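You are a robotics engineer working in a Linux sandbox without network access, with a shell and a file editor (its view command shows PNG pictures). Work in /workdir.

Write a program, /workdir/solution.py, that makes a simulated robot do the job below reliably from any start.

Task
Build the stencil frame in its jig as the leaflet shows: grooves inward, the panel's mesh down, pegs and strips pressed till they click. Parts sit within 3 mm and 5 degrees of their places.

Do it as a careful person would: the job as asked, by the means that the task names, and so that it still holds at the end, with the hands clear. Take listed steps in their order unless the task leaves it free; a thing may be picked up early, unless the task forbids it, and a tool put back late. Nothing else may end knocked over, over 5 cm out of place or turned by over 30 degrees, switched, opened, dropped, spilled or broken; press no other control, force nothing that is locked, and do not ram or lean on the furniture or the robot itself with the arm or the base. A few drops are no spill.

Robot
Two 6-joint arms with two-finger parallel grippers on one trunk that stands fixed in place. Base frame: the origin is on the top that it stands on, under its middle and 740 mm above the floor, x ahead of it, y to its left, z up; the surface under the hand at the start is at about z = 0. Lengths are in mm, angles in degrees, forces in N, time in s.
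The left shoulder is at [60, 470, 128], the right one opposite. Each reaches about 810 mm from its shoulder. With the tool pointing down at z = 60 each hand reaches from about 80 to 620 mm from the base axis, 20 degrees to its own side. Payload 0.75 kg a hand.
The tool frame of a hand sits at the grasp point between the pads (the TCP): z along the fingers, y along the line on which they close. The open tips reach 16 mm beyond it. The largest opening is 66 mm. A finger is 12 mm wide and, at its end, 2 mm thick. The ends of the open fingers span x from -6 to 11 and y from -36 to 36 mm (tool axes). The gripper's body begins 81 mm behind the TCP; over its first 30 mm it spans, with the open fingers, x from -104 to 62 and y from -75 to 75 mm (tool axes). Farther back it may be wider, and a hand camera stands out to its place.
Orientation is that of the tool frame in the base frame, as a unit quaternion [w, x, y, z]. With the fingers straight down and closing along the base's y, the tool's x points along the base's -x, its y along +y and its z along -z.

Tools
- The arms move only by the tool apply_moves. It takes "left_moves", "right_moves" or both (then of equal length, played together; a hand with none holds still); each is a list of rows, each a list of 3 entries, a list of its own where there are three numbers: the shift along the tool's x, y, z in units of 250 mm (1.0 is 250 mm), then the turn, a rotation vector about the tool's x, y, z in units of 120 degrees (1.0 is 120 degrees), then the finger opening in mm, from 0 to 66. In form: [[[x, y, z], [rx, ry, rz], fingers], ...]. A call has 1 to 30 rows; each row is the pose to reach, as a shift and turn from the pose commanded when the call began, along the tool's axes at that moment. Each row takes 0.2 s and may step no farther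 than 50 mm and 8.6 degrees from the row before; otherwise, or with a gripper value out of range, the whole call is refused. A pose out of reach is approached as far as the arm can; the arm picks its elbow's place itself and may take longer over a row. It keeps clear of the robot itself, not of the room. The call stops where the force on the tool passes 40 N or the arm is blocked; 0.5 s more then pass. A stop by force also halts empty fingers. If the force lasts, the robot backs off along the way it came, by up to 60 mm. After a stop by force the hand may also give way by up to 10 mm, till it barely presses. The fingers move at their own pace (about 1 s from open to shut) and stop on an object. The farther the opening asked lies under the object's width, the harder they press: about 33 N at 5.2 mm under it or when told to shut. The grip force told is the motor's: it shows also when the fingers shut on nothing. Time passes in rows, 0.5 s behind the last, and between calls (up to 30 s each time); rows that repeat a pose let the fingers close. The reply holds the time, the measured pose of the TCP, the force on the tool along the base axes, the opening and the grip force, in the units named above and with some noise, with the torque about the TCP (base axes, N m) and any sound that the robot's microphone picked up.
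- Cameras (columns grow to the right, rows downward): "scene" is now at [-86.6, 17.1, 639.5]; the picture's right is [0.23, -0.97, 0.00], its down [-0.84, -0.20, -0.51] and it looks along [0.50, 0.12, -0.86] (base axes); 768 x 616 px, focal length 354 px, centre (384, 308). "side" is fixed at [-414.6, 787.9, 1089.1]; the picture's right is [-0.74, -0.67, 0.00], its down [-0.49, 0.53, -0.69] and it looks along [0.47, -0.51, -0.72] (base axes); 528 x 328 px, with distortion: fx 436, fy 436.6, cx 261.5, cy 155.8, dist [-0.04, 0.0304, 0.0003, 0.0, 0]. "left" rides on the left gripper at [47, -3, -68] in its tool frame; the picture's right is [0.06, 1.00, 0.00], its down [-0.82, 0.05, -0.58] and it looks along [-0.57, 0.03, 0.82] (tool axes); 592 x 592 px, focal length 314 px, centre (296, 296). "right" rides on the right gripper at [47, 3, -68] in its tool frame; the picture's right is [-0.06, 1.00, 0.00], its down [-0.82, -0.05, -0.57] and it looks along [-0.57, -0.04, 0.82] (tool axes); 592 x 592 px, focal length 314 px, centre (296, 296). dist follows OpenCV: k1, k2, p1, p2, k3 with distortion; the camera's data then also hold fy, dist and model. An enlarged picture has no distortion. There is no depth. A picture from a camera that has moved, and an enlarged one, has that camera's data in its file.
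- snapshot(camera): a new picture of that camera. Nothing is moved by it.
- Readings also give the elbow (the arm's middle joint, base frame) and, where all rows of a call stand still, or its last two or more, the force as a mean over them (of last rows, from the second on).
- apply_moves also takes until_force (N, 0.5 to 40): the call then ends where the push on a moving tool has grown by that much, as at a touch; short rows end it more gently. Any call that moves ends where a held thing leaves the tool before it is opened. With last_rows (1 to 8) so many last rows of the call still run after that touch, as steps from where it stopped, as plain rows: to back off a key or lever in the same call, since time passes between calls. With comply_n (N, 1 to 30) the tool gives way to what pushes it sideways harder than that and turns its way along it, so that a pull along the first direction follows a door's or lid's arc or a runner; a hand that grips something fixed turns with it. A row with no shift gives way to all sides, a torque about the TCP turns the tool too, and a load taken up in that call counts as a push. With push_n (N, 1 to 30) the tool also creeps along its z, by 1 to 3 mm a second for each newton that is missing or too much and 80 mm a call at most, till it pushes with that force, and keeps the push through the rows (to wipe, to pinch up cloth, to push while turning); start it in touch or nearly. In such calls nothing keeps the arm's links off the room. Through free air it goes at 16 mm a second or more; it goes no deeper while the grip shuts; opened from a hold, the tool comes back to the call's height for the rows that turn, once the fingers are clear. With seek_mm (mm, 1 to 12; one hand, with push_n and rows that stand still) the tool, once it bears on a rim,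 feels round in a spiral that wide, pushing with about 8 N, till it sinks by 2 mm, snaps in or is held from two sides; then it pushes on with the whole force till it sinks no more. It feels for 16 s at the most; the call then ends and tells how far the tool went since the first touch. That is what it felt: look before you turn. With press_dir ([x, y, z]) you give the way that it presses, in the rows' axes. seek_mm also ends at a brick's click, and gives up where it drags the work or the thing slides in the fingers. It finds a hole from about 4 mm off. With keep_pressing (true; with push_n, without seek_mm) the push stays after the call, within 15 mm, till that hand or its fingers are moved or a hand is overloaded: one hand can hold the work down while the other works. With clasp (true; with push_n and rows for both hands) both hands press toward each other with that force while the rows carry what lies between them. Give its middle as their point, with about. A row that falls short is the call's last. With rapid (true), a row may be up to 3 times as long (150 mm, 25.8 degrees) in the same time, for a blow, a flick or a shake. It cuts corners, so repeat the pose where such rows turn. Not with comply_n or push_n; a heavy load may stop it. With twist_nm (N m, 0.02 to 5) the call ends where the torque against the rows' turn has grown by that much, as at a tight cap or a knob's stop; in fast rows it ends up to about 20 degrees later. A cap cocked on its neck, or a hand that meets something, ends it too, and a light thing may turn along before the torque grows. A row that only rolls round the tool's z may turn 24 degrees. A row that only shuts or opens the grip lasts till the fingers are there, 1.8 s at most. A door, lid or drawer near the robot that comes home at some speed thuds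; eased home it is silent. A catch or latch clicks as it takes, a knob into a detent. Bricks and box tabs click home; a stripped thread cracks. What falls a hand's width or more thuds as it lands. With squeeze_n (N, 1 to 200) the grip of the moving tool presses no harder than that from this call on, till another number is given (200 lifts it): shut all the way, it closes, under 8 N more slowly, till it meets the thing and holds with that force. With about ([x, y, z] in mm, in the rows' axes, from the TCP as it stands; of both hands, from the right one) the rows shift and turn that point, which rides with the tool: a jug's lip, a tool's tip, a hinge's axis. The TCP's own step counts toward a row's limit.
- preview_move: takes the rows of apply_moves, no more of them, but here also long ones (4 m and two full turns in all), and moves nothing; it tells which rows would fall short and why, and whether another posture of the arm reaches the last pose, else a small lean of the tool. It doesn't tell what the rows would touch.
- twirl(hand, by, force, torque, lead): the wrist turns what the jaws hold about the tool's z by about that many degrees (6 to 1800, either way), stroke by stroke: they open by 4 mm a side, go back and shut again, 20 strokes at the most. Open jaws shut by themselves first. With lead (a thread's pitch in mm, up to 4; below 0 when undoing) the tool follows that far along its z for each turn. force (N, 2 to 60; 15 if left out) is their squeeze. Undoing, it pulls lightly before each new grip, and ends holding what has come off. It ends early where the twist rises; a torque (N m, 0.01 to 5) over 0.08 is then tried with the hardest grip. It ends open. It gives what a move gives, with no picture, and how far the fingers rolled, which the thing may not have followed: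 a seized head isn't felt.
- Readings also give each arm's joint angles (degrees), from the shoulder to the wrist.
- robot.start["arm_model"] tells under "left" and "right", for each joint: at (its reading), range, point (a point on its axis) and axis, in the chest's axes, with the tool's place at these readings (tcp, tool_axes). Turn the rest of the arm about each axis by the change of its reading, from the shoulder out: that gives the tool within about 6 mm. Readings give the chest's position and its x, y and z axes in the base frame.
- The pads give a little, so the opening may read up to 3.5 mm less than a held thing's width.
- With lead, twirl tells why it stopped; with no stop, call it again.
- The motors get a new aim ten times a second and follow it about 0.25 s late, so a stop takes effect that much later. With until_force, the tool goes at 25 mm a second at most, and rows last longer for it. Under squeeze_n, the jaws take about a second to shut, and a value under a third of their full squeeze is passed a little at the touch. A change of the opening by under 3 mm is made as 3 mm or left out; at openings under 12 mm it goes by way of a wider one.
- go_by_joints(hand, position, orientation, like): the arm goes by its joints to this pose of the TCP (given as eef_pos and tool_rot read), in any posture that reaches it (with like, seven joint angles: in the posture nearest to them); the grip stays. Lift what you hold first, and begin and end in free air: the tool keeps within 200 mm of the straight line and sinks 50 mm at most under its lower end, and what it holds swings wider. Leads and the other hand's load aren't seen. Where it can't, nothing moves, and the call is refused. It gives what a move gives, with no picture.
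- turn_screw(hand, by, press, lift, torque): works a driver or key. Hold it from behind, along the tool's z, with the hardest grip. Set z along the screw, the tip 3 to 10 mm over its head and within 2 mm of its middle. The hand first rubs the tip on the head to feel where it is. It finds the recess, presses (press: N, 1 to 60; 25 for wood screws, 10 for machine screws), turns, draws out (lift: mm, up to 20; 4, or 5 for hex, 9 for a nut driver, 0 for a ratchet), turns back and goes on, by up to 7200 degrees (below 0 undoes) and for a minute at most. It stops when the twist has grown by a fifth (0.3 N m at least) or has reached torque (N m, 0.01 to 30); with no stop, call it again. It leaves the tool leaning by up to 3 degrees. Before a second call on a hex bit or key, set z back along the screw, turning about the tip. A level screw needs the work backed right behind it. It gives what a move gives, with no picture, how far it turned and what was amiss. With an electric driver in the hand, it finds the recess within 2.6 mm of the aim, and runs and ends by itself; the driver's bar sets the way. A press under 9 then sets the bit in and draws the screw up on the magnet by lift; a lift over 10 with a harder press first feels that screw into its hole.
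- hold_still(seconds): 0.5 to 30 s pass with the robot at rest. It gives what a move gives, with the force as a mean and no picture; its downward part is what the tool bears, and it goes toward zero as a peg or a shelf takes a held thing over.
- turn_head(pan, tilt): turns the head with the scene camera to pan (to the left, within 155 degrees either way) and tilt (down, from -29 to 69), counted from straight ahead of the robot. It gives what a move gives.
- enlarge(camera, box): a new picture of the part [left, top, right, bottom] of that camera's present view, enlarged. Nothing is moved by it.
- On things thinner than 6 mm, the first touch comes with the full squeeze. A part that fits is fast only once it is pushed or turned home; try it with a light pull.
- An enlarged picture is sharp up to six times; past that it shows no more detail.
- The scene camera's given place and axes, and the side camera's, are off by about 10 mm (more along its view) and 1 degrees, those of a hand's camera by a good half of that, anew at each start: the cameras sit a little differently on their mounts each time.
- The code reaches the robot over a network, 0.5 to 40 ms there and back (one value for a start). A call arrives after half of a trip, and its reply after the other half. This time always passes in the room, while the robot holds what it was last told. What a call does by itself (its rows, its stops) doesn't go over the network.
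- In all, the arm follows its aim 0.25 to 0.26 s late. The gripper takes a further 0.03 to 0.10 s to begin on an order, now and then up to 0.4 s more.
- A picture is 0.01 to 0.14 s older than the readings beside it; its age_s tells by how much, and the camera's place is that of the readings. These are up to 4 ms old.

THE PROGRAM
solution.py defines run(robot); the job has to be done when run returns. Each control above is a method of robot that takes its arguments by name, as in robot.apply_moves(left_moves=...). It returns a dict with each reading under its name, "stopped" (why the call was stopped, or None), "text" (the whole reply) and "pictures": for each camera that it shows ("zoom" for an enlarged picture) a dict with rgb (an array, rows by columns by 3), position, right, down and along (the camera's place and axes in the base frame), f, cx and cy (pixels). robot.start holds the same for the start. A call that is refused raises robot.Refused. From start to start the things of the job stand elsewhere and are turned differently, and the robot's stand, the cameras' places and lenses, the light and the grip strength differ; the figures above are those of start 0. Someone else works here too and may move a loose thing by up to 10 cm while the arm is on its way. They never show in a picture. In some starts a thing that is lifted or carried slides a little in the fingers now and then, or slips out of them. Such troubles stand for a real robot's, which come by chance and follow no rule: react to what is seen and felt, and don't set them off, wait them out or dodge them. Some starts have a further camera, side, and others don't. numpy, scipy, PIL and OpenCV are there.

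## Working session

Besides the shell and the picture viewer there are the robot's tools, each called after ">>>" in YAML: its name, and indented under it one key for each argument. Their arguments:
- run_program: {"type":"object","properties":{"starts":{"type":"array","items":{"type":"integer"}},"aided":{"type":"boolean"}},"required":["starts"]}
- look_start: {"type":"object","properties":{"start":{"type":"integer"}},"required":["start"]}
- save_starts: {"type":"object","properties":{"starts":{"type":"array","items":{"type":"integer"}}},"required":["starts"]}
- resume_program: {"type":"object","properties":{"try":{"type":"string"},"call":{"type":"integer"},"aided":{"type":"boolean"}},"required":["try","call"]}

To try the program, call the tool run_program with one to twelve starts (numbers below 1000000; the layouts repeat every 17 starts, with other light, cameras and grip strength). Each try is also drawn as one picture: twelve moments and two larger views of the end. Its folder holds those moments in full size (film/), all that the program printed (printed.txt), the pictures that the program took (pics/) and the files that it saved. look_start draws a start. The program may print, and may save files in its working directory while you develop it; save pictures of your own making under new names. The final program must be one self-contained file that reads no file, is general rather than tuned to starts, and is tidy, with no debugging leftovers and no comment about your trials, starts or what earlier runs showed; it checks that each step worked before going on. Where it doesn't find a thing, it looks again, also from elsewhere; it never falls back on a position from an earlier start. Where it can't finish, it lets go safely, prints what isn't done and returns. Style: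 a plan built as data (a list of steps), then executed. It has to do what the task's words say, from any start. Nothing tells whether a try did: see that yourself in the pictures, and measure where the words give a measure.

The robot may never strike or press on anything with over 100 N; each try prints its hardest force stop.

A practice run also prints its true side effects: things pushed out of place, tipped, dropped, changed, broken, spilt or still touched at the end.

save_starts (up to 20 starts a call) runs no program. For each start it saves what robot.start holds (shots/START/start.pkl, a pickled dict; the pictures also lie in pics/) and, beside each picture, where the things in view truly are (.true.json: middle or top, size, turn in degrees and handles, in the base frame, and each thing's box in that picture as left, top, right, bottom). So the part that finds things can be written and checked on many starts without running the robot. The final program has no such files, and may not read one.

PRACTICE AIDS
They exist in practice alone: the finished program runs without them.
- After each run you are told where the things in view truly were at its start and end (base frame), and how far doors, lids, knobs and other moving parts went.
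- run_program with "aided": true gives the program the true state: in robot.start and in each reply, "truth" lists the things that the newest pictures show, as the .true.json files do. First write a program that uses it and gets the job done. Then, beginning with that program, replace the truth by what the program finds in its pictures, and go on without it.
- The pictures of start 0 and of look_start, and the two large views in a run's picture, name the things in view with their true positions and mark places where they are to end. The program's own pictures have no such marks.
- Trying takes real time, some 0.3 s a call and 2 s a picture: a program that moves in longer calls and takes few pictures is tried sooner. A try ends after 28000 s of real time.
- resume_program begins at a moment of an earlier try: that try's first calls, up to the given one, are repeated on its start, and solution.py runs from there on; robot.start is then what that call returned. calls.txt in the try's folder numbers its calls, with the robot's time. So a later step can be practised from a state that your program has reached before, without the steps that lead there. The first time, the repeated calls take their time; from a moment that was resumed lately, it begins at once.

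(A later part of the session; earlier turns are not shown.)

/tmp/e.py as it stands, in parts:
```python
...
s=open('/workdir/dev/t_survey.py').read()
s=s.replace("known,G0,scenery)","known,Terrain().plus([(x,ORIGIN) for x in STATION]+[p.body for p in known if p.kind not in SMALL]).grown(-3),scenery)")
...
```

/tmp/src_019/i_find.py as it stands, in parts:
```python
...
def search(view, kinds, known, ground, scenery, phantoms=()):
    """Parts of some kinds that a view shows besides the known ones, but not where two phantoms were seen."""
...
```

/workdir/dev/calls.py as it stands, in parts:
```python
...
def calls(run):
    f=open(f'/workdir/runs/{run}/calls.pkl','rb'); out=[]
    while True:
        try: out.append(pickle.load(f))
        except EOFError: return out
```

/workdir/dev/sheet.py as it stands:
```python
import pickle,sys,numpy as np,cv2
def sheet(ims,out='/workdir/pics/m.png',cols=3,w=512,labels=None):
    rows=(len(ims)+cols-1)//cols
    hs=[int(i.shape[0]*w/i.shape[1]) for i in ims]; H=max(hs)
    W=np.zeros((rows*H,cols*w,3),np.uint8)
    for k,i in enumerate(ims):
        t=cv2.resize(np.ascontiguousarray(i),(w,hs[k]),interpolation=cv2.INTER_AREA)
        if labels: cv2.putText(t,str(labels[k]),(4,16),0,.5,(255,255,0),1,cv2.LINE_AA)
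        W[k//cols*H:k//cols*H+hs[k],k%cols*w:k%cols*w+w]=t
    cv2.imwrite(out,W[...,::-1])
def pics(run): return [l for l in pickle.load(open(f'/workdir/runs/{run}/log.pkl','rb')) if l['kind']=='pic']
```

```bash
cd /workdir && cat src/e_arm.py src/g_hand.py; cat dev/calls.py dev/replay.py
```

```text
# ---------------------------------------------------------------- arm kinematics

SHOULDER = np.array([60, 470, 128.])        # of the left arm; the right one is its mirror image
UPPER_ARM, UPPER_BEND = math.hypot(59.55, 300), math.degrees(math.atan2(59.55, 300))
FOREARM, HAND_LENGTH = 300.0, 199.74
JOINT_RANGE = np.array([[-120, -70, 14, -165, 14, -170], [120, 66, 168, 165, 121, 170.]])
CAMERA_MOUNT = {1: pose(turn((-28.08, -26.45, 83.6)), (45.7, -4.3, -68.65)),
                -1: pose(turn((-26.87, -28.56, 90.22)), (46.88, 3.48, -68.25))}
ERROR_SIZE = np.r_[0.5, 0.5, 0.6, 1.5, 1.5, 1.5,        # joint zeros
                   14, 14, 2, 0.2, 0.2, 1.0,            # place of the arm's foot beside the jig
                   1.5, 0.8, 1.2,                       # link lengths
                   0.4, 0.4, 0.4, 0.25, 0.25, 0.25,     # fingers on the wrist
                   4, 4, 4, 0.7, 0.7, 0.7]              # camera on the hand


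def rotations(axis, angles):
    """A stack of rotations about one coordinate axis."""
    c, s = np.cos(np.radians(angles)), np.sin(np.radians(angles))
    out = np.zeros(np.shape(angles) + (3, 3))
    i, j = (axis + 1) % 3, (axis + 2) % 3
    out[..., axis, axis], out[..., i, i], out[..., j, j], out[..., i, j], out[..., j, i] = 1, c, c, -s, s
    return out


class Arm:
    """Joint angles to tool poses and back, for stacks of them, with the given errors of build."""

    def __init__(self, side, base=ORIGIN, errors=0 * ERROR_SIZE):
        self.side, self.base, self.errors = side, base, errors
        self.zeros = errors[:6]
        self.foot = nudged(base @ pose(at=SHOULDER * (1, side, 1)), errors[6:12])
        self.stand_off, self.upper, self.fore = errors[12:15] + (0, UPPER_ARM, FOREARM)
        self.tip = nudged(pose(at=(0, 0, HAND_LENGTH)), errors[15:21])
        self.mount = nudged(CAMERA_MOUNT[side], errors[21:])

    def chain(self, q):
        """Elbow, wrist and tool pose."""
        q = np.asarray(q, float) + self.zeros
        waist = rotations(2, q[..., 0])
        elbow = waist[..., 0] * self.stand_off + (waist @ rotations(1, q[..., 1] + UPPER_BEND))[..., 2] * self.upper
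        fore = waist @ rotations(1, q[..., 1] + q[..., 2])
        wrist = np.zeros(q.shape[:-1] + (4, 4))
        wrist[..., :3, :3] = fore @ rotations(2, q[..., 3]) @ rotations(1, q[..., 4]) @ rotations(2, q[..., 5])
        wrist[..., :3, 3], wrist[..., 3, 3] = elbow + fore[..., 2] * self.fore, 1
        wrist = self.foot @ wrist
        return carry(self.foot, elbow), wrist[..., :3, 3], wrist @ self.tip

    def tool(self, q):
        return self.chain(q)[2]

    def joints(self, tool):
        """The angles with the elbow up and the wrist bent down; NaN where the arm is too short."""
        wrist = inverse(self.foot) @ tool @ inverse(self.tip)
        x, y, z = np.moveaxis(wrist[..., :3, 3], -1, 0)
        out = np.hypot(x, y) - self.stand_off
        cosine = (out ** 2 + z ** 2 - self.upper ** 2 - self.fore ** 2) / (2 * self.upper * self.fore)
        bend = np.arccos(np.where(np.abs(cosine) < 1, cosine, np.nan))
        lift = np.arctan2(out, z) - np.arctan2(self.fore * np.sin(bend), self.upper + self.fore * cosine)
        waist, lift, bend = np.degrees(np.arctan2(y, x)), np.degrees(lift), np.degrees(bend)
        w = rotations(1, -lift - bend) @ rotations(2, -waist) @ wrist[..., :3, :3]
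        hand = np.degrees([np.arctan2(w[..., 1, 2], w[..., 0, 2]), np.arccos(np.clip(w[..., 2, 2], -1, 1)),
                           np.arctan2(w[..., 2, 1], -w[..., 2, 0])])
        return np.stack([waist, lift - UPPER_BEND, bend + UPPER_BEND, *hand], -1) - self.zeros

    def slopes(self, q, point=(0, 0, 0)):
        """How a point of the tool shifts and turns for a degree of each joint."""
        tools = self.tool(q + np.vstack([np.zeros(6), 0.01 * np.eye(6)])) @ pose(at=point)
        return gap(tools[0], tools[1:]).T / 0.01

    def weight_on_joints(self, q):
        """The torque of gravity on each joint, in N m."""
        elbow, wrist, tool = self.chain(q[..., None, :] + np.vstack([np.zeros(6), 0.01 * np.eye(6)]))
        energy = 7.9 * elbow[..., 2] + 7.9 * wrist[..., 2] + 3.5 * tool[..., 2, 3]
        return (energy[..., :1] - energy[..., 1:]) / 1000 / math.radians(0.01)


def joint_room(q):
    """Degrees to the nearest joint limit; below 0 for postures that can't be taken."""
    return np.nan_to_num(np.minimum(q - JOINT_RANGE[0], JOINT_RANGE[1] - q).min(-1), nan=-99)


def calibrated(arm, sightings):
    """The arm whose errors explain best where its camera was found: joint angles, pose and covariance for each."""
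    q, found = np.array([s[0] for s in sightings]), np.array([s[1] for s in sightings])
    floor = np.diag([0.25, 0.25, 0.25, 0.06, 0.06, 0.06]) ** 2
    whiten = np.array([np.linalg.inv(np.linalg.cholesky(3 * s[2] + floor)) for s in sightings])

    def misses(errors):
        tried = Arm(arm.side, arm.base, errors)
        return (whiten @ gap(tried.tool(q) @ tried.mount, found)[..., None])[..., 0]

    errors, weight = arm.errors, np.ones(len(q))
    for _ in range(3):
        miss = misses(errors)
        slope = np.stack([(miss - misses(errors + d)) / 0.01 for d in np.diag(ERROR_SIZE) * 0.01], -1)
        for _ in range(4):
            normal = np.eye(len(errors)) + np.einsum('n,nij,nik->jk', weight, slope, slope)
            step = np.linalg.solve(normal, np.einsum('n,nij,ni->j', weight, slope, miss) - errors / ERROR_SIZE)
            weight = 1 / (1 + ((miss - slope @ step) ** 2).sum(1) / 15)
        errors = errors + step * ERROR_SIZE
    return Arm(arm.side, arm.base, errors)
# ---------------------------------------------------------------- driving one arm

SAG = np.array([0, 0.21, 0.12, 0.65, 0.5, 0])               # degrees for each N m of the arm's weight
STICKING = np.array([0.18, 0.62, 0.58, 0.2, 0.3, 0.27])     # degrees that a joint trails its command
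SCATTER = np.array([0.1, 0.14, 0.2, 0.15, 0.18, 0.18])      # how exactly a joint goes where it is sent
STIFFNESS = np.array([3.3, 3.3, 4.1, 1.5, 1.5, 0.8])        # N m for each degree
JOINT_SETS = np.array(list(itertools.product((False, True), repeat=6)))[1:]
WIDE = 66.0


class Trouble(Exception):
    """A step did not go as planned."""


class Hand:
    """One arm: keeps track of its command, and makes up for the sag and friction of its joints."""

    def __init__(self, robot, name):
        self.robot, self.name = robot, name
        self.side = 1 if name == 'left' else -1
        self.signs = np.array([-1, 1, 1, -1, 1, -1]) if name == 'left' else np.ones(6)
        self.nominal = self.arm = Arm(self.side)
        self.learnt = np.zeros((2, 6))
        self.sightings, self.tint = [], np.ones(3)
        self.held, self.grip = None, ORIGIN         # the part in the fingers, and the tool's pose in that part's frame
        self.width = 0                              # the opening at which it was gripped
        self.clicked = False
        self.read(robot.start)
        self.asked = WIDE if self.opening > 60 else float(self.opening)
        self.command, self.sure = self.nominal.tool(self.q), False

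    def read(self, reply):
        """Takes the joint angles that agree best with all readings."""
        self.reply = reply
        q = np.delete(reply[self.name + '_joint angles'], 2) * self.signs
        told = pose(Rotation.from_quat(np.roll(reply[self.name + '_tool_rot'], -1)).as_matrix(), reply[self.name + '_eef_pos'])
        trust = np.array([1, 1, 1, 1.2, 1.2, 1.2])
        rows = np.vstack([self.nominal.slopes(q) * trust[:, None], 1.6 * np.eye(6)])
        self.q = q + np.linalg.lstsq(rows, np.r_[gap(self.nominal.tool(q), told) * trust, np.zeros(6)], rcond=None)[0]
        self.opening = reply[self.name + '_grip_width']
        self.clicked |= any(word in str(reply.get('heard')) for word in ('snap', 'click'))

    @property
    def tool(self):
        return self.arm.tool(self.q)

    def gripper(self):
        """The shapes of the gripper, each with its pose."""
        return [(fingers_at(round(self.opening * 2) * 5), self.tool), (PALM, self.tool)]

    def picture(self, zoom=1):
        """A view from the hand's camera, at the place where the arm's model puts it."""
        if zoom == 1:
            picture = self.robot.snapshot(camera=self.name)['pictures'][self.name]
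            self.picture_size = np.array(picture['rgb'].shape[1::-1])
        else:
            box = np.outer((1 - 1 / zoom, 1 + 1 / zoom), self.picture_size / 2).astype(int)
            picture = self.robot.enlarge(camera=self.name, box=box.ravel().tolist())['pictures']['zoom']
        view = View(picture, tint=self.tint)
        self.q = self.nominal.joints(view.told @ inverse(self.nominal.mount))
        view.posture, view.camera = self.q, self.tool @ self.arm.mount
        view.hiding = [(self.gripper()[0][0], inverse(self.arm.mount), 1.5)]
        return view

    def trail(self, q, way):
        """How far the joints end from their command after going up (1), down (-1) or nowhere (0)."""
        weight = self.nominal.weight_on_joints(q)
        sticking = STICKING + np.abs(weight) * (0, 0.087, 0, 0.1, 0.1, 0)
        return SAG * weight - way * sticking + (self.learnt[0] * (1 - way) + self.learnt[1] * (1 + way)) / 2

    def learn(self, goal, way, gain):
        miss = np.clip(self.q - goal, -1, 1)
        self.learnt += gain * miss * [way < 0, way > 0]

    def anchor(self, q):
        """Goes to a posture in free air by a call that leaves no doubt about the command."""
        command = self.nominal.tool(q)
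        self.read(self.robot.go_by_joints(hand=self.name, position=command[:3, 3].tolist(),
                                          orientation=np.roll(Rotation.from_matrix(command[:3, :3]).as_quat(), 1).tolist(),
                                          like=np.insert(q * self.signs, 2, 0).tolist()))
        self.command, self.sure = command, not self.reply['stopped']

    def make_sure(self):
        if not self.sure:
            self.anchor(self.q - self.trail(self.q, 0))

    def send(self, commands):
        """Plays commanded joint angles, one set a row. Tells whether they ran to their end."""
        if not np.isfinite(commands).all():
            raise Trouble(f'the {self.name} arm cannot reach there')
        poses = [self.command]
        for goal in self.nominal.tool(np.array(commands)):
            step = gap(poses[-1], goal)
            count = math.ceil(max(norm(step[:3]) / 48, norm(step[3:]) / 8.2, 1))
            poses += [nudged(poses[-1], step * (i + 1) / count) for i in range(count)]
        for first in range(1, len(poses), 21):
            batch = np.array(poses[first:first + 21])
            rows = [[(s[:3, 3] / 250).tolist(), (turn_vec(s[:3, :3]) / 120).tolist(), self.asked]
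                    for s in inverse(self.command) @ batch]
            self.read(self.robot.apply_moves(**{self.name + '_moves': rows}))
            self.command = batch[-1]
            if self.reply['stopped']:
                self.command, self.sure = self.nominal.tool(self.q - self.trail(self.q, 0)), False
            if self.held and abs(self.opening - self.width) > 4:
                raise Trouble(f'the {self.held.kind} has slipped in the fingers')
            if self.reply['stopped']:
                return False
        return True

    def follow(self, path, rest=0):
        """Takes the joints through the postures of a path, one a row."""
        path = np.array(path)
        moves = np.diff(np.vstack([self.q, path]), axis=0)
        ways = np.sign(moves) * (np.abs(np.cumsum(moves[::-1], 0)[::-1]) + np.abs(np.cumsum(moves, 0)) > 0.2)
        commands = path - self.trail(path, ways)
        done = self.send(list(commands) + [commands[-1]] * rest)
        if done and np.abs(self.q - path[-1]).max() < 1.5:
            self.learn(path[-1], ways[-1], 0.3)
        return done

    def line(self, goal, step=25):
        """The postures along the straight way to a pose of the tool, slowing toward its end."""
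        way = gap(self.tool, goal)
        count = math.ceil(max(norm(way[:3]) / step, norm(way[3:]) / 5, 1)) + 1
        shares = np.minimum((np.arange(count) + 1) / (count - 0.7), 1)
        return self.arm.joints(np.array([nudged(self.tool, way * share) for share in shares]))

    def slide(self, goal, step=25, rest=0):
        path = self.line(goal, step) if np.isfinite(goal).all() else None
        if path is None or joint_room(path).min() < -5:
            raise Trouble(f'the {self.name} arm cannot go that way')
        return self.follow(path, rest)

    def creep(self, command, rows):
        """Changes the commanded joint angles evenly over some rows."""
        start = self.nominal.joints(self.command)
        return self.send([start + (command - start) * min(i / rows, 1) for i in range(1, rows + 2)])

    def ease(self, step, rows):
        """Turns some joints slowly by a step, and leaves the others where they stick."""
        goal = self.q + step - self.trail(self.q + step, np.sign(step))
        return self.creep(np.where(step != 0, goal, self.nominal.joints(self.command)), rows)

    def bear_down(self, tool, point, forces, lowest):
        """Pushes a point of the tool down, ever harder, till it clicks or is low enough. Gives the height reached."""
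        for force in forces:
            astray = carry(self.tool, point) - carry(tool, point)
            aim = self.arm.joints(shifted(tool, np.r_[astray[:2] / 2, min(astray[2], 0)]))
            bend = -np.degrees(self.arm.slopes(aim, point)[2]) / 1000 * force / STIFFNESS
            before = carry(self.tool, point)[2]
            went = self.creep(aim + bend - self.trail(aim, np.clip(bend / 0.2, -1, 1)), 3)
            say('    push', self.name, force, carry(self.tool, point) - (*carry(tool, point)[:2], lowest), self.reply[self.name + '_ft_force'], self.clicked)
            if not went:
                return before
            if self.clicked or carry(self.tool, point)[2] < lowest:
                break
        reached = carry(self.tool, point)[2]
        self.creep(self.q - self.trail(self.q, 0), 2)
        return reached

    def set_fingers(self, opening, rest=0):
        self.asked = float(np.clip(opening, 0, WIDE))
        return self.send([self.nominal.joints(self.command)] * (1 + rest))

    def settle(self, goal, point, slack, tries=10):
        """Brings a point of the tool to its goal by the fewest and finest joints. Gives what is left, in slacks."""
        for attempt in range(tries + 1):
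            miss = gap(self.tool @ pose(at=point), goal @ pose(at=point)) / slack
            left = max(norm(miss[:2]), np.abs(miss[2:]).max())
            if left < 1 + 0.1 * attempt or attempt == tries:
                return left
            slopes = self.arm.slopes(self.q, point) / np.array(slack)[:, None]
            best = math.inf, np.zeros(6)
            for used in JOINT_SETS:
                step = np.zeros(6)
                step[used] = np.linalg.lstsq(slopes[:, used], miss, rcond=None)[0]
                cost = norm(miss - slopes @ step) ** 2 + 0.4 * norm(slopes * SCATTER * used) ** 2
                if cost < best[0] and np.abs(step).max() < 4:
                    best = cost, step
            aim, way = self.q + best[1], np.sign(best[1])
            if not self.send([aim - self.trail(aim, way)] * 3):
                return math.inf
            self.learn(aim, way, 0.5)
import pickle,glob
def calls(run):
    f=open(f'/workdir/runs/{run}/calls.pkl','rb'); out=[]
    while True:
        try: out.append(pickle.load(f))
        except EOFError: return out
"""replay(run, n): runs the try's solution.py on the recorded replies till call n (or the end); gives its globals and frames."""
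import sys,glob,os,json,pickle,cv2,numpy as np; sys.path.insert(0,'/workdir/dev')
from calls import calls
class Halt(BaseException): pass
def replay(run,n=10**9,verbose=False,patch=None):
    C=calls(run); files=[f for f in sorted(glob.glob(f'/workdir/runs/{run}/pics/*.png'),key=lambda f:int(os.path.basename(f).split('_')[0])) if int(os.path.basename(f).split('_')[0])>0]
    src=open(f'/workdir/runs/{run}/solution.py').read().replace('run = _wrap(run)','')
    G={'__name__':'sol'}; exec(compile(src,f'/workdir/runs/{run}/solution.py','exec'),G)
    G['say']=(lambda *a:print(*[round(float(x),2) if isinstance(x,(float,np.floating)) else x for x in a])) if verbose else lambda *a:None
    G['show']=lambda *a:''; G['keep']=lambda *a:''
    if patch: patch(G)
    class R:
        Refused=RuntimeError; start=C[0][2]; i=0; n=0; k=0; clock=0
        def __getattr__(s,name):
            def call(**kw):
                if s.n>=n or s.i+1>=len(C): raise Halt
                s.i+=1; nm,kw0,rep=C[s.i]
                if nm!=name: print('DIVERGED at',s.i,nm,name); raise Halt
                if isinstance(rep,str): raise RuntimeError(rep)
                s.n+=1
                for cam,p in rep['pictures'].items():
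                    while not files[s.k].endswith(f'_{cam}.png'): s.k+=1
                    p['rgb']=cv2.imread(files[s.k])[...,::-1].copy(); p['file']=files[s.k]; s.k+=1
                return rep
            return call
    F={}
    try: G['run'](R())
    except BaseException as e:
        if not isinstance(e,Halt): print('raised',repr(e))
        tb=e.__traceback__
        while tb: F[tb.tb_frame.f_code.co_name]=tb.tb_frame.f_locals; tb=tb.tb_next
    return G,F
```

```bash
cd /workdir && cat > /tmp/a.py <<'E'
import sys; sys.path.insert(0,'/workdir/dev')
from calls import calls
import numpy as np
np.set_printoptions(precision=1,suppress=True,linewidth=200)
run,a,b,h=sys.argv[1],int(sys.argv[2]),int(sys.argv[3]),sys.argv[4]
C=[c for c in calls(run) if not isinstance(c[2],str)]
for i in range(a,b):
    n,kw,r=C[i]
    if h+'_joint angles' in r:
        t=r['text']; extra=[l for l in t.split('\n') if not l.startswith(('left_','right_','clock','chest','head'))]
        print(i,n,len(kw.get(h+'_moves',[])),np.array(r[h+'_joint angles']),np.array(r[h+'_eef_pos']),np.array(r[h+'_ft_force']),' | '.join(extra)[:230])
E
python3 /tmp/a.py 019_start22 88 100 left; python3 /tmp/a.py 019_start26 616 628 right; python3 -c "
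import pickle; s=pickle.load(open('shots/0/start.pkl','rb')); 
for j in s['arm_model']['right']['joints'] if 'joints' in s['arm_model']['right'] else s['arm_model']['right']: print(j)"
```

```text
88 apply_moves 15 [  4.3 -30.4   0.  147.1  -4.6  67.5 -87.1] [213.8 473.2  83.2] [ 9.1 -1.9  2.4] left joints allow a turn about the tool's z of: [80.0, -260.0]
90 apply_moves 4 [  4.9 -28.    0.  150.9  -4.8  60.6 -86.3] [212.1 471.4  58.8] [0.2 0.  6.7] left hand out of reach, approached as far as the arm can: row 3 (row 3: the arm would meet the robot's body; short by 8.0 mm and 0.0 degrees) | left joints allow a turn about the tool's z of: [20.0, 0.0]
91 apply_moves 3 [  4.9 -27.9   0.  150.9  -4.8  60.5 -86.3] [212.3 471.4  58.5] [-0.6  1.4  7. ] left joints allow a turn about the tool's z of: [10.0, 0.0]
92 apply_moves 3 [  4.9 -27.9   0.  150.9  -4.8  60.5 -86.3] [212.3 471.4  58.5] [0.3 0.8 6.3] left hand out of reach, approached as far as the arm can: row 1 (row 1: the arm would meet the robot's body; short by 4.0 mm and 0.0 degrees) | left joints allow a turn about the tool's z of: [10.0, 0.0]
93 apply_moves 3 [  4.9 -27.9   0.  150.9  -4.8  60.5 -86.3] [212.3 471.4  58.5] [0.7 1.2 5.4] left hand out of reach, approached as far as the arm can: row 1 (row 1: the arm would meet the robot's body; short by 4.0 mm and 1.0 degrees) | left joints allow a turn about the tool's z of: [10.0, 0.0]
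94 apply_moves 7 [  4.9 -27.9   0.  150.9  -4.8  60.5 -86.3] [212.3 471.4  58.5] [0.  0.1 6.8] left hand out of reach, approached as far as the arm can: row 1 (row 1: the arm would meet the robot's body; short by 3.0 mm and 1.0 degrees) | left joints allow a turn about the tool's z of: [10.0, 0.0]
95 apply_moves 3 [  4.9 -27.9   0.  150.9  -4.8  60.5 -86.3] [212.3 471.4  58.5] [-0.2  1.1  6.5] left hand out of reach, approached as far as the arm can: row 1 (row 1: the arm would meet the robot's body; short by 28.0 mm and 3.0 degrees) | left joints allow a turn about the tool's z of: [10.0, 0.0]
96 apply_moves 3 [  4.9 -27.9   0.  150.9  -4.8  60.5 -86.3] [212.3 471.4  58.5] [-0.2  0.9  5.6] left joints allow a turn about the tool's z of: [10.0, 0.0]
97 apply_moves 3 [  4.9 -27.9   0.  150.9  -4.8  60.5 -86.3] [212.3 471.4  58.5] [-0.8  0.9  6.6] left hand out of reach, approached as far as the arm can: row 1 (row 1: the arm would meet the robot's body; short by 4.0 mm and 1.0 degrees) | left joints allow a turn about the tool's z of: [10.0, 0.0]
98 apply_moves 3 [  4.9 -27.9   0.  150.9  -4.8  60.5 -86.3] [212.3 471.4  58.5] [0.  1.5 6.6] left hand out of reach, approached as far as the arm can: row 1 (row 1: the arm would meet the robot's body; short by 3.0 mm and 1.0 degrees) | left joints allow a turn about the tool's z of: [10.0, 0.0]
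99 apply_moves 7 [  2.4 -33.9   0.  138.8  -3.8  74.3 -86.5] [235.2 475.2 133.7] [ 1.6  0.8 -7.4] left joints allow a turn about the tool's z of: [80.0, -260.0]
616 apply_moves 0 [-14.8 -17.3   0.   95.5  -0.1 102.9   0.4] [ 309.1 -536.1  293.5] [11.2 -1.6  6.8] left joints allow a turn about the tool's z of: [170.0, -170.0]
617 apply_moves 13 [ 20.  -22.    0.  144.4  14.   71.1  41.4] [ 187.9 -375.2   78.2] [10.1  2.4  0. ] right hand out of reach, approached as far as the arm can: row 10 (row 10: the arm would meet the robot's body; short by 7.0 mm and 1.0 degrees) | right joints allow a turn about the tool's z of: [130.0, -210.0]
619 apply_moves 4 [ 20.2 -19.9   0.  147.2  15.1  66.9  39.8] [ 181.7 -374.2   60. ] [ 2.1 -1.2  7. ] right hand out of reach, approached as far as the arm can: row 2 (row 2: the arm would meet the robot's body; short by 4.0 mm and 0.0 degrees) | right joints allow a turn about the tool's z of: [130.0, -210.0]
620 apply_moves 3 [ 18.1 -17.8   0.  144.1  16.1  72.8  38.1] [ 182.  -374.6   71.3] [-9.5 -1.8 -1.5] right joints allow a turn about the tool's z of: [130.0, -210.0]
621 apply_moves 3 [ 19.1 -15.2   0.  141.   14.5  78.7  41.2] [ 179.  -376.5   81. ] [-9.8 -2.5 -2.2] right joints allow a turn about the tool's z of: [130.0, -210.0]
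622 apply_moves 3 [ 17.5 -15.2   0.  137.4  16.1  81.9  38.9] [ 191.7 -370.7   97.7] [-2.1 -2.3 -7.7] right joints allow a turn about the tool's z of: [130.0, -210.0]
623 apply_moves 13 [ 21.3 -16.4   0.  147.4  16.5  65.1  40.2] [ 179.1 -368.1   49.6] [ 1.9 -0.7  6.6] right hand out of reach, approached as far as the arm can: row 11 (row 11: the arm would meet the robot's body; short by 8.0 mm and 1.0 degrees) | right joints allow a turn about the tool's z of: [30.0, -130.0]
624 apply_moves 3 [ 16.1 -16.6   0.  145.3  18.2  74.3  41. ] [ 171.4 -375.5   68.8] [  0.6   1.3 -10. ] right joints allow a turn about the tool's z of: [130.0, -210.0]
625 apply_moves 3 [ 14.6 -16.8   0.  143.1  18.6  82.   42.7] [ 163.5 -377.7   87.3] [ 0.5  1.6 -9.3] right hand out of reach, approached as far as the arm can: row 3 (row 3: the arm would meet the robot's body; short by 3.0 mm and 1.0 degrees) | right joints allow a turn about the tool's z of: [130.0, 0.0]
626 apply_moves 3 [ 12.1 -16.8   0.  141.2  17.6  90.   46.7] [ 155.1 -388.1  105.9] [-0.7  1.9 -8.9] right joints allow a turn about the tool's z of: [120.0, -220.0]
627 apply_moves 3 [ 11.4 -16.8   0.  139.   18.7  97.6  47. ] [ 147.2 -387.8  127.7] [-5.1  0.2 -5.8] right joints allow a turn about the tool's z of: [120.0, -220.0]
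at
range
point
axis
slides
tcp
tool_axes
```

```bash
cd /workdir && cat > /tmp/b.py <<'E'
import sys,glob,re,os; sys.path.insert(0,'/workdir/dev')
from calls import calls
import numpy as np
np.set_printoptions(precision=0,suppress=True,linewidth=200)
first=True
for d in sorted(glob.glob('/workdir/runs/01[6789]_*')):
    run=os.path.basename(d)
    try: C=[c for c in calls(run) if not isinstance(c[2],str)]
    except Exception as e: continue
    last=-99
    for i,(n,kw,r) in enumerate(C):
        t=r.get('text','')
        if 'out of reach' in t:
            if first: print({k:v for k,v in r.items() if k not in('pictures','text')}); first=False
            h='left' if 'left hand out' in t else 'right'
            if i-last>12: print(run,i,n,h,len(kw.get(h+'_moves',[])),np.array(r[h+'_joint angles']),np.array(r[h+'_eef_pos']),re.search(r'can: (.*)',t).group(1)[:110])
            last=i
E
python3 /tmp/b.py; cat src/j_room.py; grep -n "PALM\|PEDESTALS\|POLE\|^def fingers_at" -A3 src/c_parts.py | head -60
```

```text
{'stopped': None, 'clock': 832.4, 'left_eef_pos': [314.5, 537.2, 298.2], 'left_tool_rot': [-0.001, -0.128, 0.992, -0.002], 'left_ft_force': [1.9, 0.0, -5.0], 'left_torque': [0.13, -0.3, -0.03], 'left_grip_width': 20.1, 'left_grasp_force': 0.1, 'left_joint angles': [-14.9, -16.6, 0.0, 94.0, 0.2, 102.9, -0.2], 'left_elbow': [32.1, 462.9, 433.1], 'right_eef_pos': [157.8, 2.9, 34.9], 'right_tool_rot': [0.072, 0.746, 0.649, -0.132], 'right_ft_force': [-4.3, -17.2, -1.5], 'right_torque': [0.31, -0.12, 0.03], 'right_grip_width': 16.3, 'right_grasp_force': 32.8, 'right_joint angles': [77.4, 44.1, 0.0, 60.7, 2.3, 92.4, 175.0], 'right_elbow': [115.2, -225.1, 302.1], 'right hand out of reach, approached as far as the arm can': 'row 7 (row 7: joint 6 at its end (1 is at the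 shoulder); short by 19.0 mm and 9.0 degrees)', "right joints allow a turn about the tool's z of": [0.0, -350.0], 'chest position': [-0.1, 0.0, 128.1], 'chest axes': [[1.0, 0.0, 0.0], [0.0, 1.0, 0.0], [0.0, 0.0, 1.0]], 'head pan, tilt': [-0.1, 52.0]}
019_start0 456 apply_moves right 9 [ 77.  44.   0.  61.   2.  92. 175.] [158.   3.  35.] row 7 (row 7: joint 6 at its end (1 is at the shoulder); short by 19.0 mm and 9.0 degrees)
019_start0 471 apply_moves right 21 [ 69.  63.   0.  16.  -4. 103. 104.] [278.  69.  67.] row 15 (row 15: the arm is stretched; short by 7.0 mm and 2.0 degrees)
019_start22 90 apply_moves left 4 [  5. -28.   0. 151.  -5.  61. -86.] [212. 471.  59.] row 3 (row 3: the arm would meet the robot's body; short by 8.0 mm and 0.0 degrees)
019_start22 111 apply_moves left 20 [ 16. -30.   0. 150.  -7.  66. -76.] [205. 452.  73.] row 17 (row 17: the arm would meet the robot's body; short by 5.0 mm and 2.0 degrees)
019_start22 138 apply_moves left 17 [  4. -29.   0. 148.  -5.  69.  82.] [202. 476.  78.] row 12 (row 12: the arm would meet the robot's body; short by 6.0 mm and 2.0 degrees)
019_start23 506 apply_moves right 5 [ 53. -13.   0. 148.  -1.  62.  84.] [ 151. -358.   32.] row 4 (row 4: the arm would meet the robot's body; short by 5.0 mm and 0.0 degrees)
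019_start25 396 apply_moves right 14 [ 25. -37.   0. 150.  12.  65.  81.] [ 180. -370.   90.] row 10 (row 10: the arm would meet the robot's body; short by 15.0 mm and 3.0 degrees)
019_start26 502 apply_moves right 4 [ 23. -21.   0. 148.  15.  66.  43.] [ 177. -369.   59.] row 2 (row 2: the arm would meet the robot's body; short by 4.0 mm and 0.0 degrees)
019_start26 617 apply_moves right 13 [ 20. -22.   0. 144.  14.  71.  41.] [ 188. -375.   78.] row 10 (row 10: the arm would meet the robot's body; short by 7.0 mm and 1.0 degrees)
019_start26 642 apply_moves right 3 [  22.  -23.    0.  148.   17.   70. -136.] [ 166. -367.   70.] row 1 (row 1: the arm would meet the robot's body; short by 32.0 mm and 4.0 degrees)
019_start26 669 apply_moves right 9 [  10.  -12.    0.  144.   21.   78. -143.] [ 175. -378.   69.] row 4 (row 4: the arm would meet the robot's body; short by 6.0 mm and 3.0 degrees)
019_start27 664 apply_moves right 5 [ 67. -20.   0. 152. -15.  55. -58.] [ 159. -344.   35.] row 2 (row 2: the arm would meet the robot's body; short by 6.0 mm and 0.0 degrees)
019_start27 685 apply_moves right 6 [ 68. -19.   0. 151. -12.  57. -58.] [ 151. -341.   36.] row 4 (row 4: the arm would meet the robot's body; short by 8.0 mm and 1.0 degrees)
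019_start29 603 apply_moves right 4 [-12. -24.   0. 156.  33.  54.  12.] [ 230. -418.   48.] row 3 (row 3: the arm would meet the robot's body; short by 5.0 mm and 0.0 degrees)
019_start29 713 apply_moves right 4 [-15. -22.   0. 155.  35.  52.  10.] [ 244. -427.   48.] row 3 (row 3: the arm would meet the robot's body; short by 9.0 mm and 1.0 degrees)
019_start29 735 apply_moves right 3 [-15. -25.   0. 156.  34.  54.  10.] [ 230. -422.   50.] row 1 (row 1: the arm would meet the robot's body; short by 9.0 mm and 1.0 degrees)
# ---------------------------------------------------------------- keeping clear

FINGER = make_fingers(0).skin(3)
FINGER = np.vstack([FINGER[FINGER[:, 2] > -12], make_fingers(0).skin(9)])
FINGER = FINGER[FINGER[:, 1] >= 0]
PALM_SKIN = PALM.skin(22)
ARM_RADIUS = 45
SKIM = 13       # how high a load is carried over what stands on the table


def finger_points(opening):
    one = FINGER + (0, opening / 2, 0)
    return np.vstack([one, one * (1, -1, 1)])


def apart(tools, opening, bodies):
    """How far the fingers and the palm, at each of some tool poses, stay from some bodies."""
    out = np.full((2, len(tools)), np.inf)
    for shape, at in bodies:
        local = inverse(at) @ tools
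        near = np.flatnonzero(norm(local[:, :3, 3] - shape.centre, axis=1) < shape.radius + 260)
        for row, points in zip(out, (finger_points(opening), PALM_SKIN)):
            if len(near):
                distance = shape.distance(carry(local[near], points).reshape(-1, 3)).reshape(len(near), -1).min(1)
                row[near] = np.minimum(row[near], distance)
    return out


class Room:
    """The terrain with the margins that the parts of an arm keep from it."""

    def __init__(self, terrain):
        self.terrain = terrain

    @functools.lru_cache(maxsize=8)
    def wider(self, margin):
        return self.terrain.grown(margin)

    def for_fingers(self, tools, opening, margin):
        return self.wider(margin).clearance(carry(tools, finger_points(opening)))

    def for_arm(self, arm, postures):
        """The height that is to spare under the palm and the forearm, for each posture."""
        elbow, wrist, tools = arm.chain(postures)
        forearm = wrist[:, None] + (elbow - wrist)[:, None] * np.linspace(0, 0.8, 5)[:, None]
        return np.minimum(self.wider(12).clearance(carry(tools, PALM_SKIN)),
                          self.wider(ARM_RADIUS).clearance(forearm) - ARM_RADIUS)

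    def for_travel(self, hand, postures, bodies=()):
        """The room that a hand and its load have at each posture, over the terrain and beside some bodies."""
        tools = hand.arm.tool(postures)
        opening = max(hand.opening, hand.asked)
        room = np.minimum(self.for_fingers(tools, opening, 12), self.for_arm(hand.arm, postures))
        room = np.minimum(room, apart(tools, opening, bodies).min(0))
        if hand.held:
            load = carry(tools @ inverse(hand.grip), hand.held.shape.skin(10))
            room = np.minimum(room, self.wider(12).clearance(load))
            for shape, at in bodies:
                room = np.minimum(room, shape.distance(carry(inverse(at), load.reshape(-1, 3))).reshape(len(load), -1).min(1))
        return room


def rows_through(arm, postures, pace=1.0):
    """Rows along straight ways, in joint angles, from posture to posture; gentle at both ends."""
    postures = np.array(postures)
    fine = np.vstack([np.linspace(a, b, 25)[:-1] for a, b in zip(postures, postures[1:])] + [postures[-1:]])
    tools = arm.tool(fine)
    steps = gap(tools[:-1], tools[1:])
    cost = np.max([norm(steps[:, :3], axis=1) / 40, norm(steps[:, 3:], axis=1) / 7, np.abs(np.diff(fine, axis=0)).max(1) / 12], 0)
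    length = np.r_[0, np.cumsum(cost / pace + 1e-9)]
    pitch = np.r_[0.5, np.ones(max(math.ceil(length[-1] - 1.3), 0)), 0.55, 0.25]
    marks = np.cumsum(pitch) / pitch.sum() * length[-1]
    return np.array([np.interp(marks, length, joint) for joint in fine.T]).T


def raised(arm, q, height, drawn_in):
    """A posture whose tool is higher and nearer to the shoulder; by the shoulder alone if need be."""
    tool = arm.tool(q)
    straight = arm.joints(shifted(tool, height * UP + drawn_in * unit((arm.foot - tool)[:3, 3] * (1, 1, 0))))
    if joint_room(straight) > 2 and np.abs(straight - q).max() < 70:
        return straight
    return np.maximum(q - (0, height / 7, 0, 0, 0, 0), np.minimum(q, JOINT_RANGE[0]))


def skimming(hand, postures, room, ends):
    """The way through some postures, no higher over the table than need be; a load that slips has not far to fall."""
    fine = np.vstack([postures[0], rows_through(hand.arm, postures, 0.3)])
    tools = hand.arm.tool(fine)
    gone = np.r_[0, np.cumsum(norm(np.diff(tools[:, :2, 3], axis=0), axis=1) + norm(gap(tools[:-1], tools[1:])[:, 3:], axis=1))]
    wanted = np.minimum(np.minimum(ends[0] + gone / 3, ends[1] + (gone[-1] - gone) / 3), SKIM + 4)
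    needed = tools[:, 2, 3] + wanted - room.for_travel(hand, fine)
    heights = (needed - 0.6 * np.abs(gone - gone[:, None])).max(1)
    heights = np.maximum(heights, np.interp(gone, gone[[0, -1]] + (0, 1e-6), tools[[0, -1], 2, 3]))
    low = hand.arm.joints(shifted(tools, np.outer(heights - tools[:, 2, 3], UP)))
    return [postures[0], *low, postures[-1]] if joint_room(low).min() > -1 and np.abs(low - fine).max() < 60 else None


def route(hand, goal, room, bodies, detours, least_lift):
    """Rows that take a hand to a posture clear of everything, or None."""
    ends = np.minimum(room.for_travel(hand, np.array([hand.q, goal]), bodies) - 3, 8)
    lifts = [lift for lift in ((0, 0), (35, 0), (70, 0), (40, 60), (120, 0), (90, 120), (190, 0), (190, 120)) if lift[0] >= least_lift]
    ways = [([hand.q] + [raised(hand.arm, q, *lift) for q in [hand.q] + via + [goal]] + [goal], 25, 0.8 if hand.held else 1)
            for via, lift in itertools.product([[]] + [[q] for q in detours], lifts)]
    low = hand.held and not least_lift and skimming(hand, [hand.q, goal], room, ends + 3)
    for postures, margin, pace in [(low, SKIM, 0.55)] * bool(low) + ways:
        checked = rows_through(hand.arm, postures, 0.4)
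        points = hand.arm.tool(np.vstack([hand.q, checked]))[:, :3, 3]
        wanted = np.minimum(ends[0] + norm(points[1:] - points[0], axis=1) / 6, ends[1] + norm(points[1:] - points[-1], axis=1) / 6)
        if (room.for_travel(hand, checked, bodies) >= np.minimum(wanted, margin)).all():
            return rows_through(hand.arm, postures, pace)
    return None
75:def fingers_at(tenths):
76-    return make_fingers(tenths / 10)
77-
78-
--
95:PALM = Shape([block(-22, 27, -76, 76, -112, -72), block(27, 63, -13, 13, -90, -58), block(-104, -22, -33, 33, -130, -81),
96-              block(-36, 36, -36, 36, -230, -112)], step=50)
97:PEDESTALS = Shape([drum(0, 0, 56, 0, 60)] + [drum(60, y, radius, 0, top) for y in (-470, 470)
98-                                             for radius, top in ((120, 10), (80, 78), (42, 170))], colour='black')
99:POLE = Shape([drum(-20, 0, 55, 60, 900)])
```

```bash
cd /workdir; grep -v "^    there\|^    board" runs/019_start24/out.txt | cut -c1-200 | sed -n 1,75p
```

```text
STEP find the jig and the parts 0 0.0
  survey 0 [('long bar', [-300, -71, 18], 0.75), ('long bar', [-309, -170, 18], 0.68), ('short bar', [295, 78, 19], 0.77), ('short bar', [308, 213, 14], 0.63), ('panel', [-393, 87, 19], 0.76), ('strip
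STEP calibrate the left arm 12 5.1
  calibrated left 8
  calibrated left 9
  calibrated left 9
  calibrated left 9
STEP calibrate the right arm 35 74.1
  calibrated right 8
  calibrated right 9
  calibrated right 9
  calibrated right 9
STEP seat long bar 1 55 118.8
  pick long bar [-300.41  -70.69   18.33] tilt 0.42 cost 2.8 [('left', 34.0, 48.0, 0)]
    lying long bar [-0.32 -0.13  0.78 -0.46 -0.09 -0.05] 0.92 #1@57
    reach 0.88 [ 0.13  0.87 -0.11  0.29 -0.19 -0.05]
    close 34 33.6 31.7
    fit [-0.38  0.01  0.44  0.15 -0.17 -0.02] [(220, 0.92)] cam 0.0 #2@63
  plan left 1.4 1.4 1 [('left', 33.6, 0)]
    fit [-0.26  0.05  0.02 -0.34  0.05 -0.01] [(220, 0.93), (206, 0.81)] cam 0.78 #3@68
    hover 0.67 [ 0.47  0.02  0.72 -0.12  0.   -0.06]
    enter -4.79 [-0.92 -0.76  4.21 -0.49  0.83  0.04] [-1.05 -0.86]
    fit [-0.02 -0.01 -0.01  0.09  0.01 -0.02] [(220, 0.94), (191, 0.77)] cam 0.88 #4@74
    level 1.41
    lay 0.96 [ 0.3  -0.13 -0.65 -0.18  0.17 -0.15]
    fit [-0.05 -0.21 -0.15  0.4   0.1  -0.13] [(220, 0.93), (220, 0.73)] cam 0.69 #5@82
    seated 0.57 0.19 [-0.05 -0.21 -0.15  0.4   0.1  -0.13]
STEP seat long bar 2 82 155.4
  pick long bar [-309.1 -170.1   17.9] tilt 16.65 cost 4.6 [('left', 34.0, 48.0, 17)]
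    lying long bar [-0.42 -0.49 -0.41 -3.34  0.24  0.1 ] 0.89 #6@85
    reach 0.64 [ 0.51 -0.38  0.    0.44  0.27 -0.22]
    close 34 33.6 32.2
    fit [-0.57 -0.08  0.08  1.08 -0.06 -0.31] [(220, 0.82)] cam 0.0 #7@92
  plan left 1.4 1.4 0 [('left', 33.6, 1)]
    fit [-0.04  0.07 -0.71  2.54  1.59  0.41] [(220, 0.91), (215, 0.38)] cam 0.48 #8@100
    fit [-0.13  0.06 -0.85  2.43  1.82  0.35] [(220, 0.92), (218, 0.7)] cam 0.61 #9@100
  STOP 109 stopped in row 3 (left hand): the force on the tool passed its limit at 48 N (the readings are 
    hover inf [ 3.27  5.42 22.11  1.66 -1.47  0.26]
    enter 24.62 [ 3.44  6.92 33.62  1.79 -1.49  0.28] [3.69 7.24]
  STOP 111 stopped in row 6 (left hand): the force on the tool passed its limit at 40 N (the readings are 
TROUBLE seat long bar 2 something is in the way of a long bar 111 [('fit_part', 2318), ('bring', 2299), ('seat', 2260)]
    fit [-1.15  0.31 -3.59 -1.23  1.09 -0.13] [(220, 0.91)] cam 0.05 #10@115
  set down long bar [-143.73 -268.78   20.5 ] [ 0. -0.  1.]
  STOP 118 stopped in row 8 (left hand): the force on the tool passed its limit at 56 N (the readings are 
  survey 0 [('long bar', [-154, -273, 11], 0.68), ('short bar', [295, 78, 19], 0.77), ('short bar', [308, 213, 14], 0.63), ('panel', [-393, 87, 19], 0.76), ('strip', [461, -46, 13], 0.92), ('strip', [
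STEP seat long bar 1 130 228.1
  pick long bar [61.17 52.87 33.25] tilt 0.34 cost 3.21 [('left', 34.0, 48.0, 15)]
    lying long bar [ 0.53 -0.02  0.14  0.47 -0.17 -0.09] 0.9 #11@132
    reach 1.16 [-0.45 -0.16 -1.16 -1.11 -0.54 -0.3 ]
    close 34 33.6 31.9
    fit [-1.05 -0.1  -0.28  0.69  0.26 -0.09] [(220, 0.87)] cam 0.29 #12@140
  plan left 1.63 1.63 1 [('left', 33.6, 16)]
    fit [ 0.1  -0.03  0.38  1.12  1.25  0.17] [(220, 0.89), (147, 0.83)] cam 0.17 #13@146
    hover 1.08 [-0.6  -0.46 -0.8  -0.12  0.3  -0.29]
    enter -10.14 [-0.78 -0.8  -1.14 -0.84  1.14 -0.3 ] [-0.98 -0.95]
    fit [ 0.54 -0.11 -0.87  0.98  1.71  0.22] [(220, 0.86), (192, 0.82)] cam 0.31 #14@153
    level 7.0
    fit [ 0.16  0.01  0.07 -0.11  0.13 -0.03] [(220, 0.86), (210, 0.81)] cam 0.46 #15@156
    hover 1.05 [ 0.06  0.73  0.89  0.1  -0.16  0.07]
    enter -9.37 [-0.8  -0.25 -0.37 -0.62  0.89  0.09] [-0.95 -0.36]
    fit [-0.05  0.14 -0.51 -1.19  0.66 -0.16] [(220, 0.86), (189, 0.8)] cam 0.24 #16@166
    level 0.91
    lay 0.42 [-0.05  0.09 -0.03  0.14  0.1  -0.01]
    fit [-0.05  0.32 -0.18  0.6   0.05  0.14] [(220, 0.91), (211, 0.88)] cam 0.77 #17@175
    seated 0.75 0.11 [-0.05  0.32 -0.18  0.6   0.05  0.14]
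STEP seat long bar 2 175 286.3
  pick long bar [-154.01 -272.62   11.48] tilt 3.92 cost 2.91 [('left', 34.0, 48.0, 4)]
    lying long bar [ 0.41  0.02  3.14  3.03 -2.08  0.53] 0.91 #18@179
    reach 1.25 [ 0.7   1.04  0.9   0.11 -0.03  0.07]
    close 34 33.6 31.8
    fit [ 0.51 -0.07  0.59  0.27 -0.08 -0.07] [(220, 0.88)] cam 0.0 #19@188
  plan left 1.5 1.5 0 [('left', 33.6, 0)]
    fit [-1.   -0.5  -1.65  0.78  2.01  0.63] [(220, 0.56), (220, 0.65)] cam 1.14 #20@194
    fit [-0.35  0.05  0.17 -0.35  2.48  0.53] [(220, 0.85), (220, 0.65)] cam 1.38 #21@194
    hover 1.43 [ 0.06 -0.95 -0.8  -0.08 -0.23 -0.5 ]
```

View /workdir/runs/019_start24/film.png

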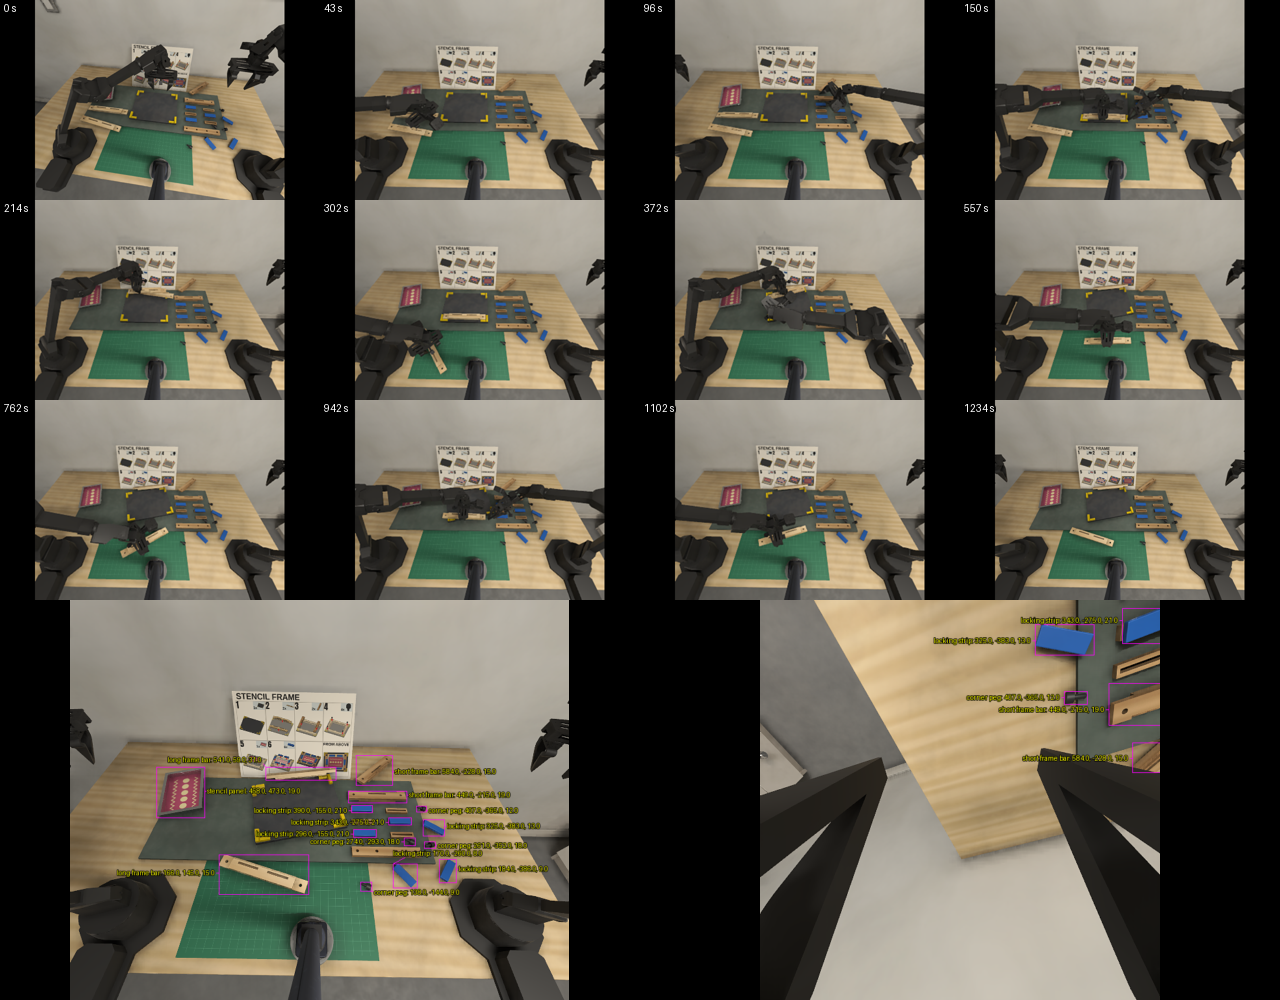

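```bash
cd /workdir && python3 /tmp/a.py 019_start24 92 120 left | sed 's/left joints allow.*//' | cut -c1-260; cat dev/fits.py | head -20; C=2 W=1180 python3 dev/fits.py 019_start24 8 10
```

```text
93 apply_moves 21 [ 51.   -0.1   0.  120.2 -10.2  57.1  30.9] [290.5 232.4  80.6] [-5.9  6.7  0.5] 
94 apply_moves 21 [43.4 25.3  0.  81.1 -2.6 73.3 98.4] [408.3 152.8  89.9] [-11.3  10.5  -1.9] 
95 apply_moves 10 [ 40.1  36.7   0.   63.9   0.5  80.4 127.8] [455.3 134.8  78.3] [-13.7  11.5  -2.3] 
96 apply_moves 6 [ 40.1  35.9   0.   65.7   0.4  77.6 127.4] [457.6 133.6  76.2] [ 6.2 -5.6 21. ] 
97 apply_moves 0 [ 40.1  35.9   0.   65.7   0.4  77.4 127.2] [458.1 133.3  76.1] [ 4.8 -4.1 18.6] right joints allow a turn about the tool's z of: [140.0, -210.0]
98 apply_moves 0 [ 40.1  35.9   0.   65.7   0.4  77.4 127.2] [458.1 133.2  76.1] [ 5.6 -4.7 18.6] right joints allow a turn about the tool's z of: [140.0, -210.0]
101 apply_moves 5 [ 40.   37.9   0.   62.1   0.5  81.2 127.3] [459.  132.6  76.6] [-12.9  11.2  13.5] 
102 apply_moves 3 [ 40.   37.9   0.   62.    0.7  81.4 127.3] [458.5 132.6  76.5] [-3.5  2.6 16.1] 
103 apply_moves 3 [ 39.9  38.2   0.   61.5   0.9  81.9 127.3] [458.5 132.6  76.6] [-8.2  7.5 18.9] 
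104 apply_moves 3 [ 39.9  38.4   0.   61.2   0.9  82.3 127.5] [458.7 132.4  76.6] [-13.1  11.5  20.2] 
105 apply_moves 3 [ 39.8  38.5   0.   61.4   1.1  81.6 127.5] [459.8 131.7  74.7] [ 3.1 -2.2 29.8] 
106 apply_moves 3 [ 39.8  38.4   0.   61.6   1.1  81.4 127.5] [459.8 131.6  74.5] [ 5.5 -3.6 35.5] 
107 apply_moves 3 [ 40.1  38.4   0.   61.5   0.4  81.6 127.9] [459.4 131.6  74.6] [-12.6  11.8  25.7] 
108 apply_moves 3 [ 40.1  38.7   0.   60.9   0.6  82.3 127.8] [459.1 131.8  74.6] [-13.9  13.   27.5] 
109 apply_moves 3 [ 40.   38.7   0.   61.1   0.6  81.9 127.9] [459.9 131.5  75.1] [-5.5  4.4  0.8] 
110 apply_moves 5 [ 40.   39.1   0.   60.2   0.6  82.5 127.9] [461.3 131.4  74.8] [-15.8  13.   31.9] 
111 apply_moves 8 [ 39.7  39.1   0.   60.4   0.1  80.3 127.8] [469.1 130.   74.3] [-4.7  3.4  0.1] 
112 apply_moves 5 [ 39.7  39.1   0.   60.4   0.1  80.3 127.8] [469.  130.1  74.3] [-4.7  3.4  0. ] 
113 apply_moves 0 [ 39.7  39.1   0.   60.4   0.1  80.4 127.8] [468.8 130.2  74.3] [-5.2  4.1 -0.1] right joints allow a turn about the tool's z of: [170.0, -170.0] | stops so far: 2, the hardest at 48 N
114 apply_moves 0 [ 39.7  39.1   0.   60.4   0.1  80.4 127.8] [468.8 130.2  74.3] [-4.5  4.5 -0.2] right joints allow a turn about the tool's z of: [170.0, -170.0] | stops so far: 2, the hardest at 48 N
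116 go_by_joints 0 [ 39.7  39.    0.   60.4   0.   80.3 127.8] [469.2 130.1  74.2] [ 2.3 -0.6  6.7] stops so far: 2, the hardest at 48 N
117 apply_moves 19 [ 70.2 -11.8   0.  137.8  -2.7  58.7 106.2] [143.  262.9  58.4] [  4.4 -10.4  -3.6] 
118 apply_moves 8 [ 69.8  -4.8   0.  140.6  -2.4  51.6 106.7] [141.4 267.9  18.6] [-1.4  2.7  5.6] 
119 apply_moves 2 [ 70.1  -5.    0.  140.7  -2.3  52.6 106.7] [138.8 271.   20. ] [-5.5  7.4 16.8] 
"""fits.py run n[l|r] ... -> pics/m.png"""
import sys,cv2,os; sys.path.insert(0,'/workdir/dev')
from sheet import sheet
ims=[];lab=[];run=None
for a in sys.argv[1:]:
    if 'start' in a: run=a; continue
    im=cv2.imread(f'/workdir/runs/{run}/fit{int(a.rstrip("lr")):03d}.jpg')[...,::-1]
    for k in range(im.shape[1]//592):
        if a[-1] in 'lr' and 'lr'[k]!=a[-1]: continue
        ims.append(im[:,592*k:592*k+592]); lab.append(f'{run[4:]} #{a}')
sheet(ims,cols=min(len(ims),int(os.environ.get('C',3))),w=int(os.environ.get('W',420)),labels=lab)
```

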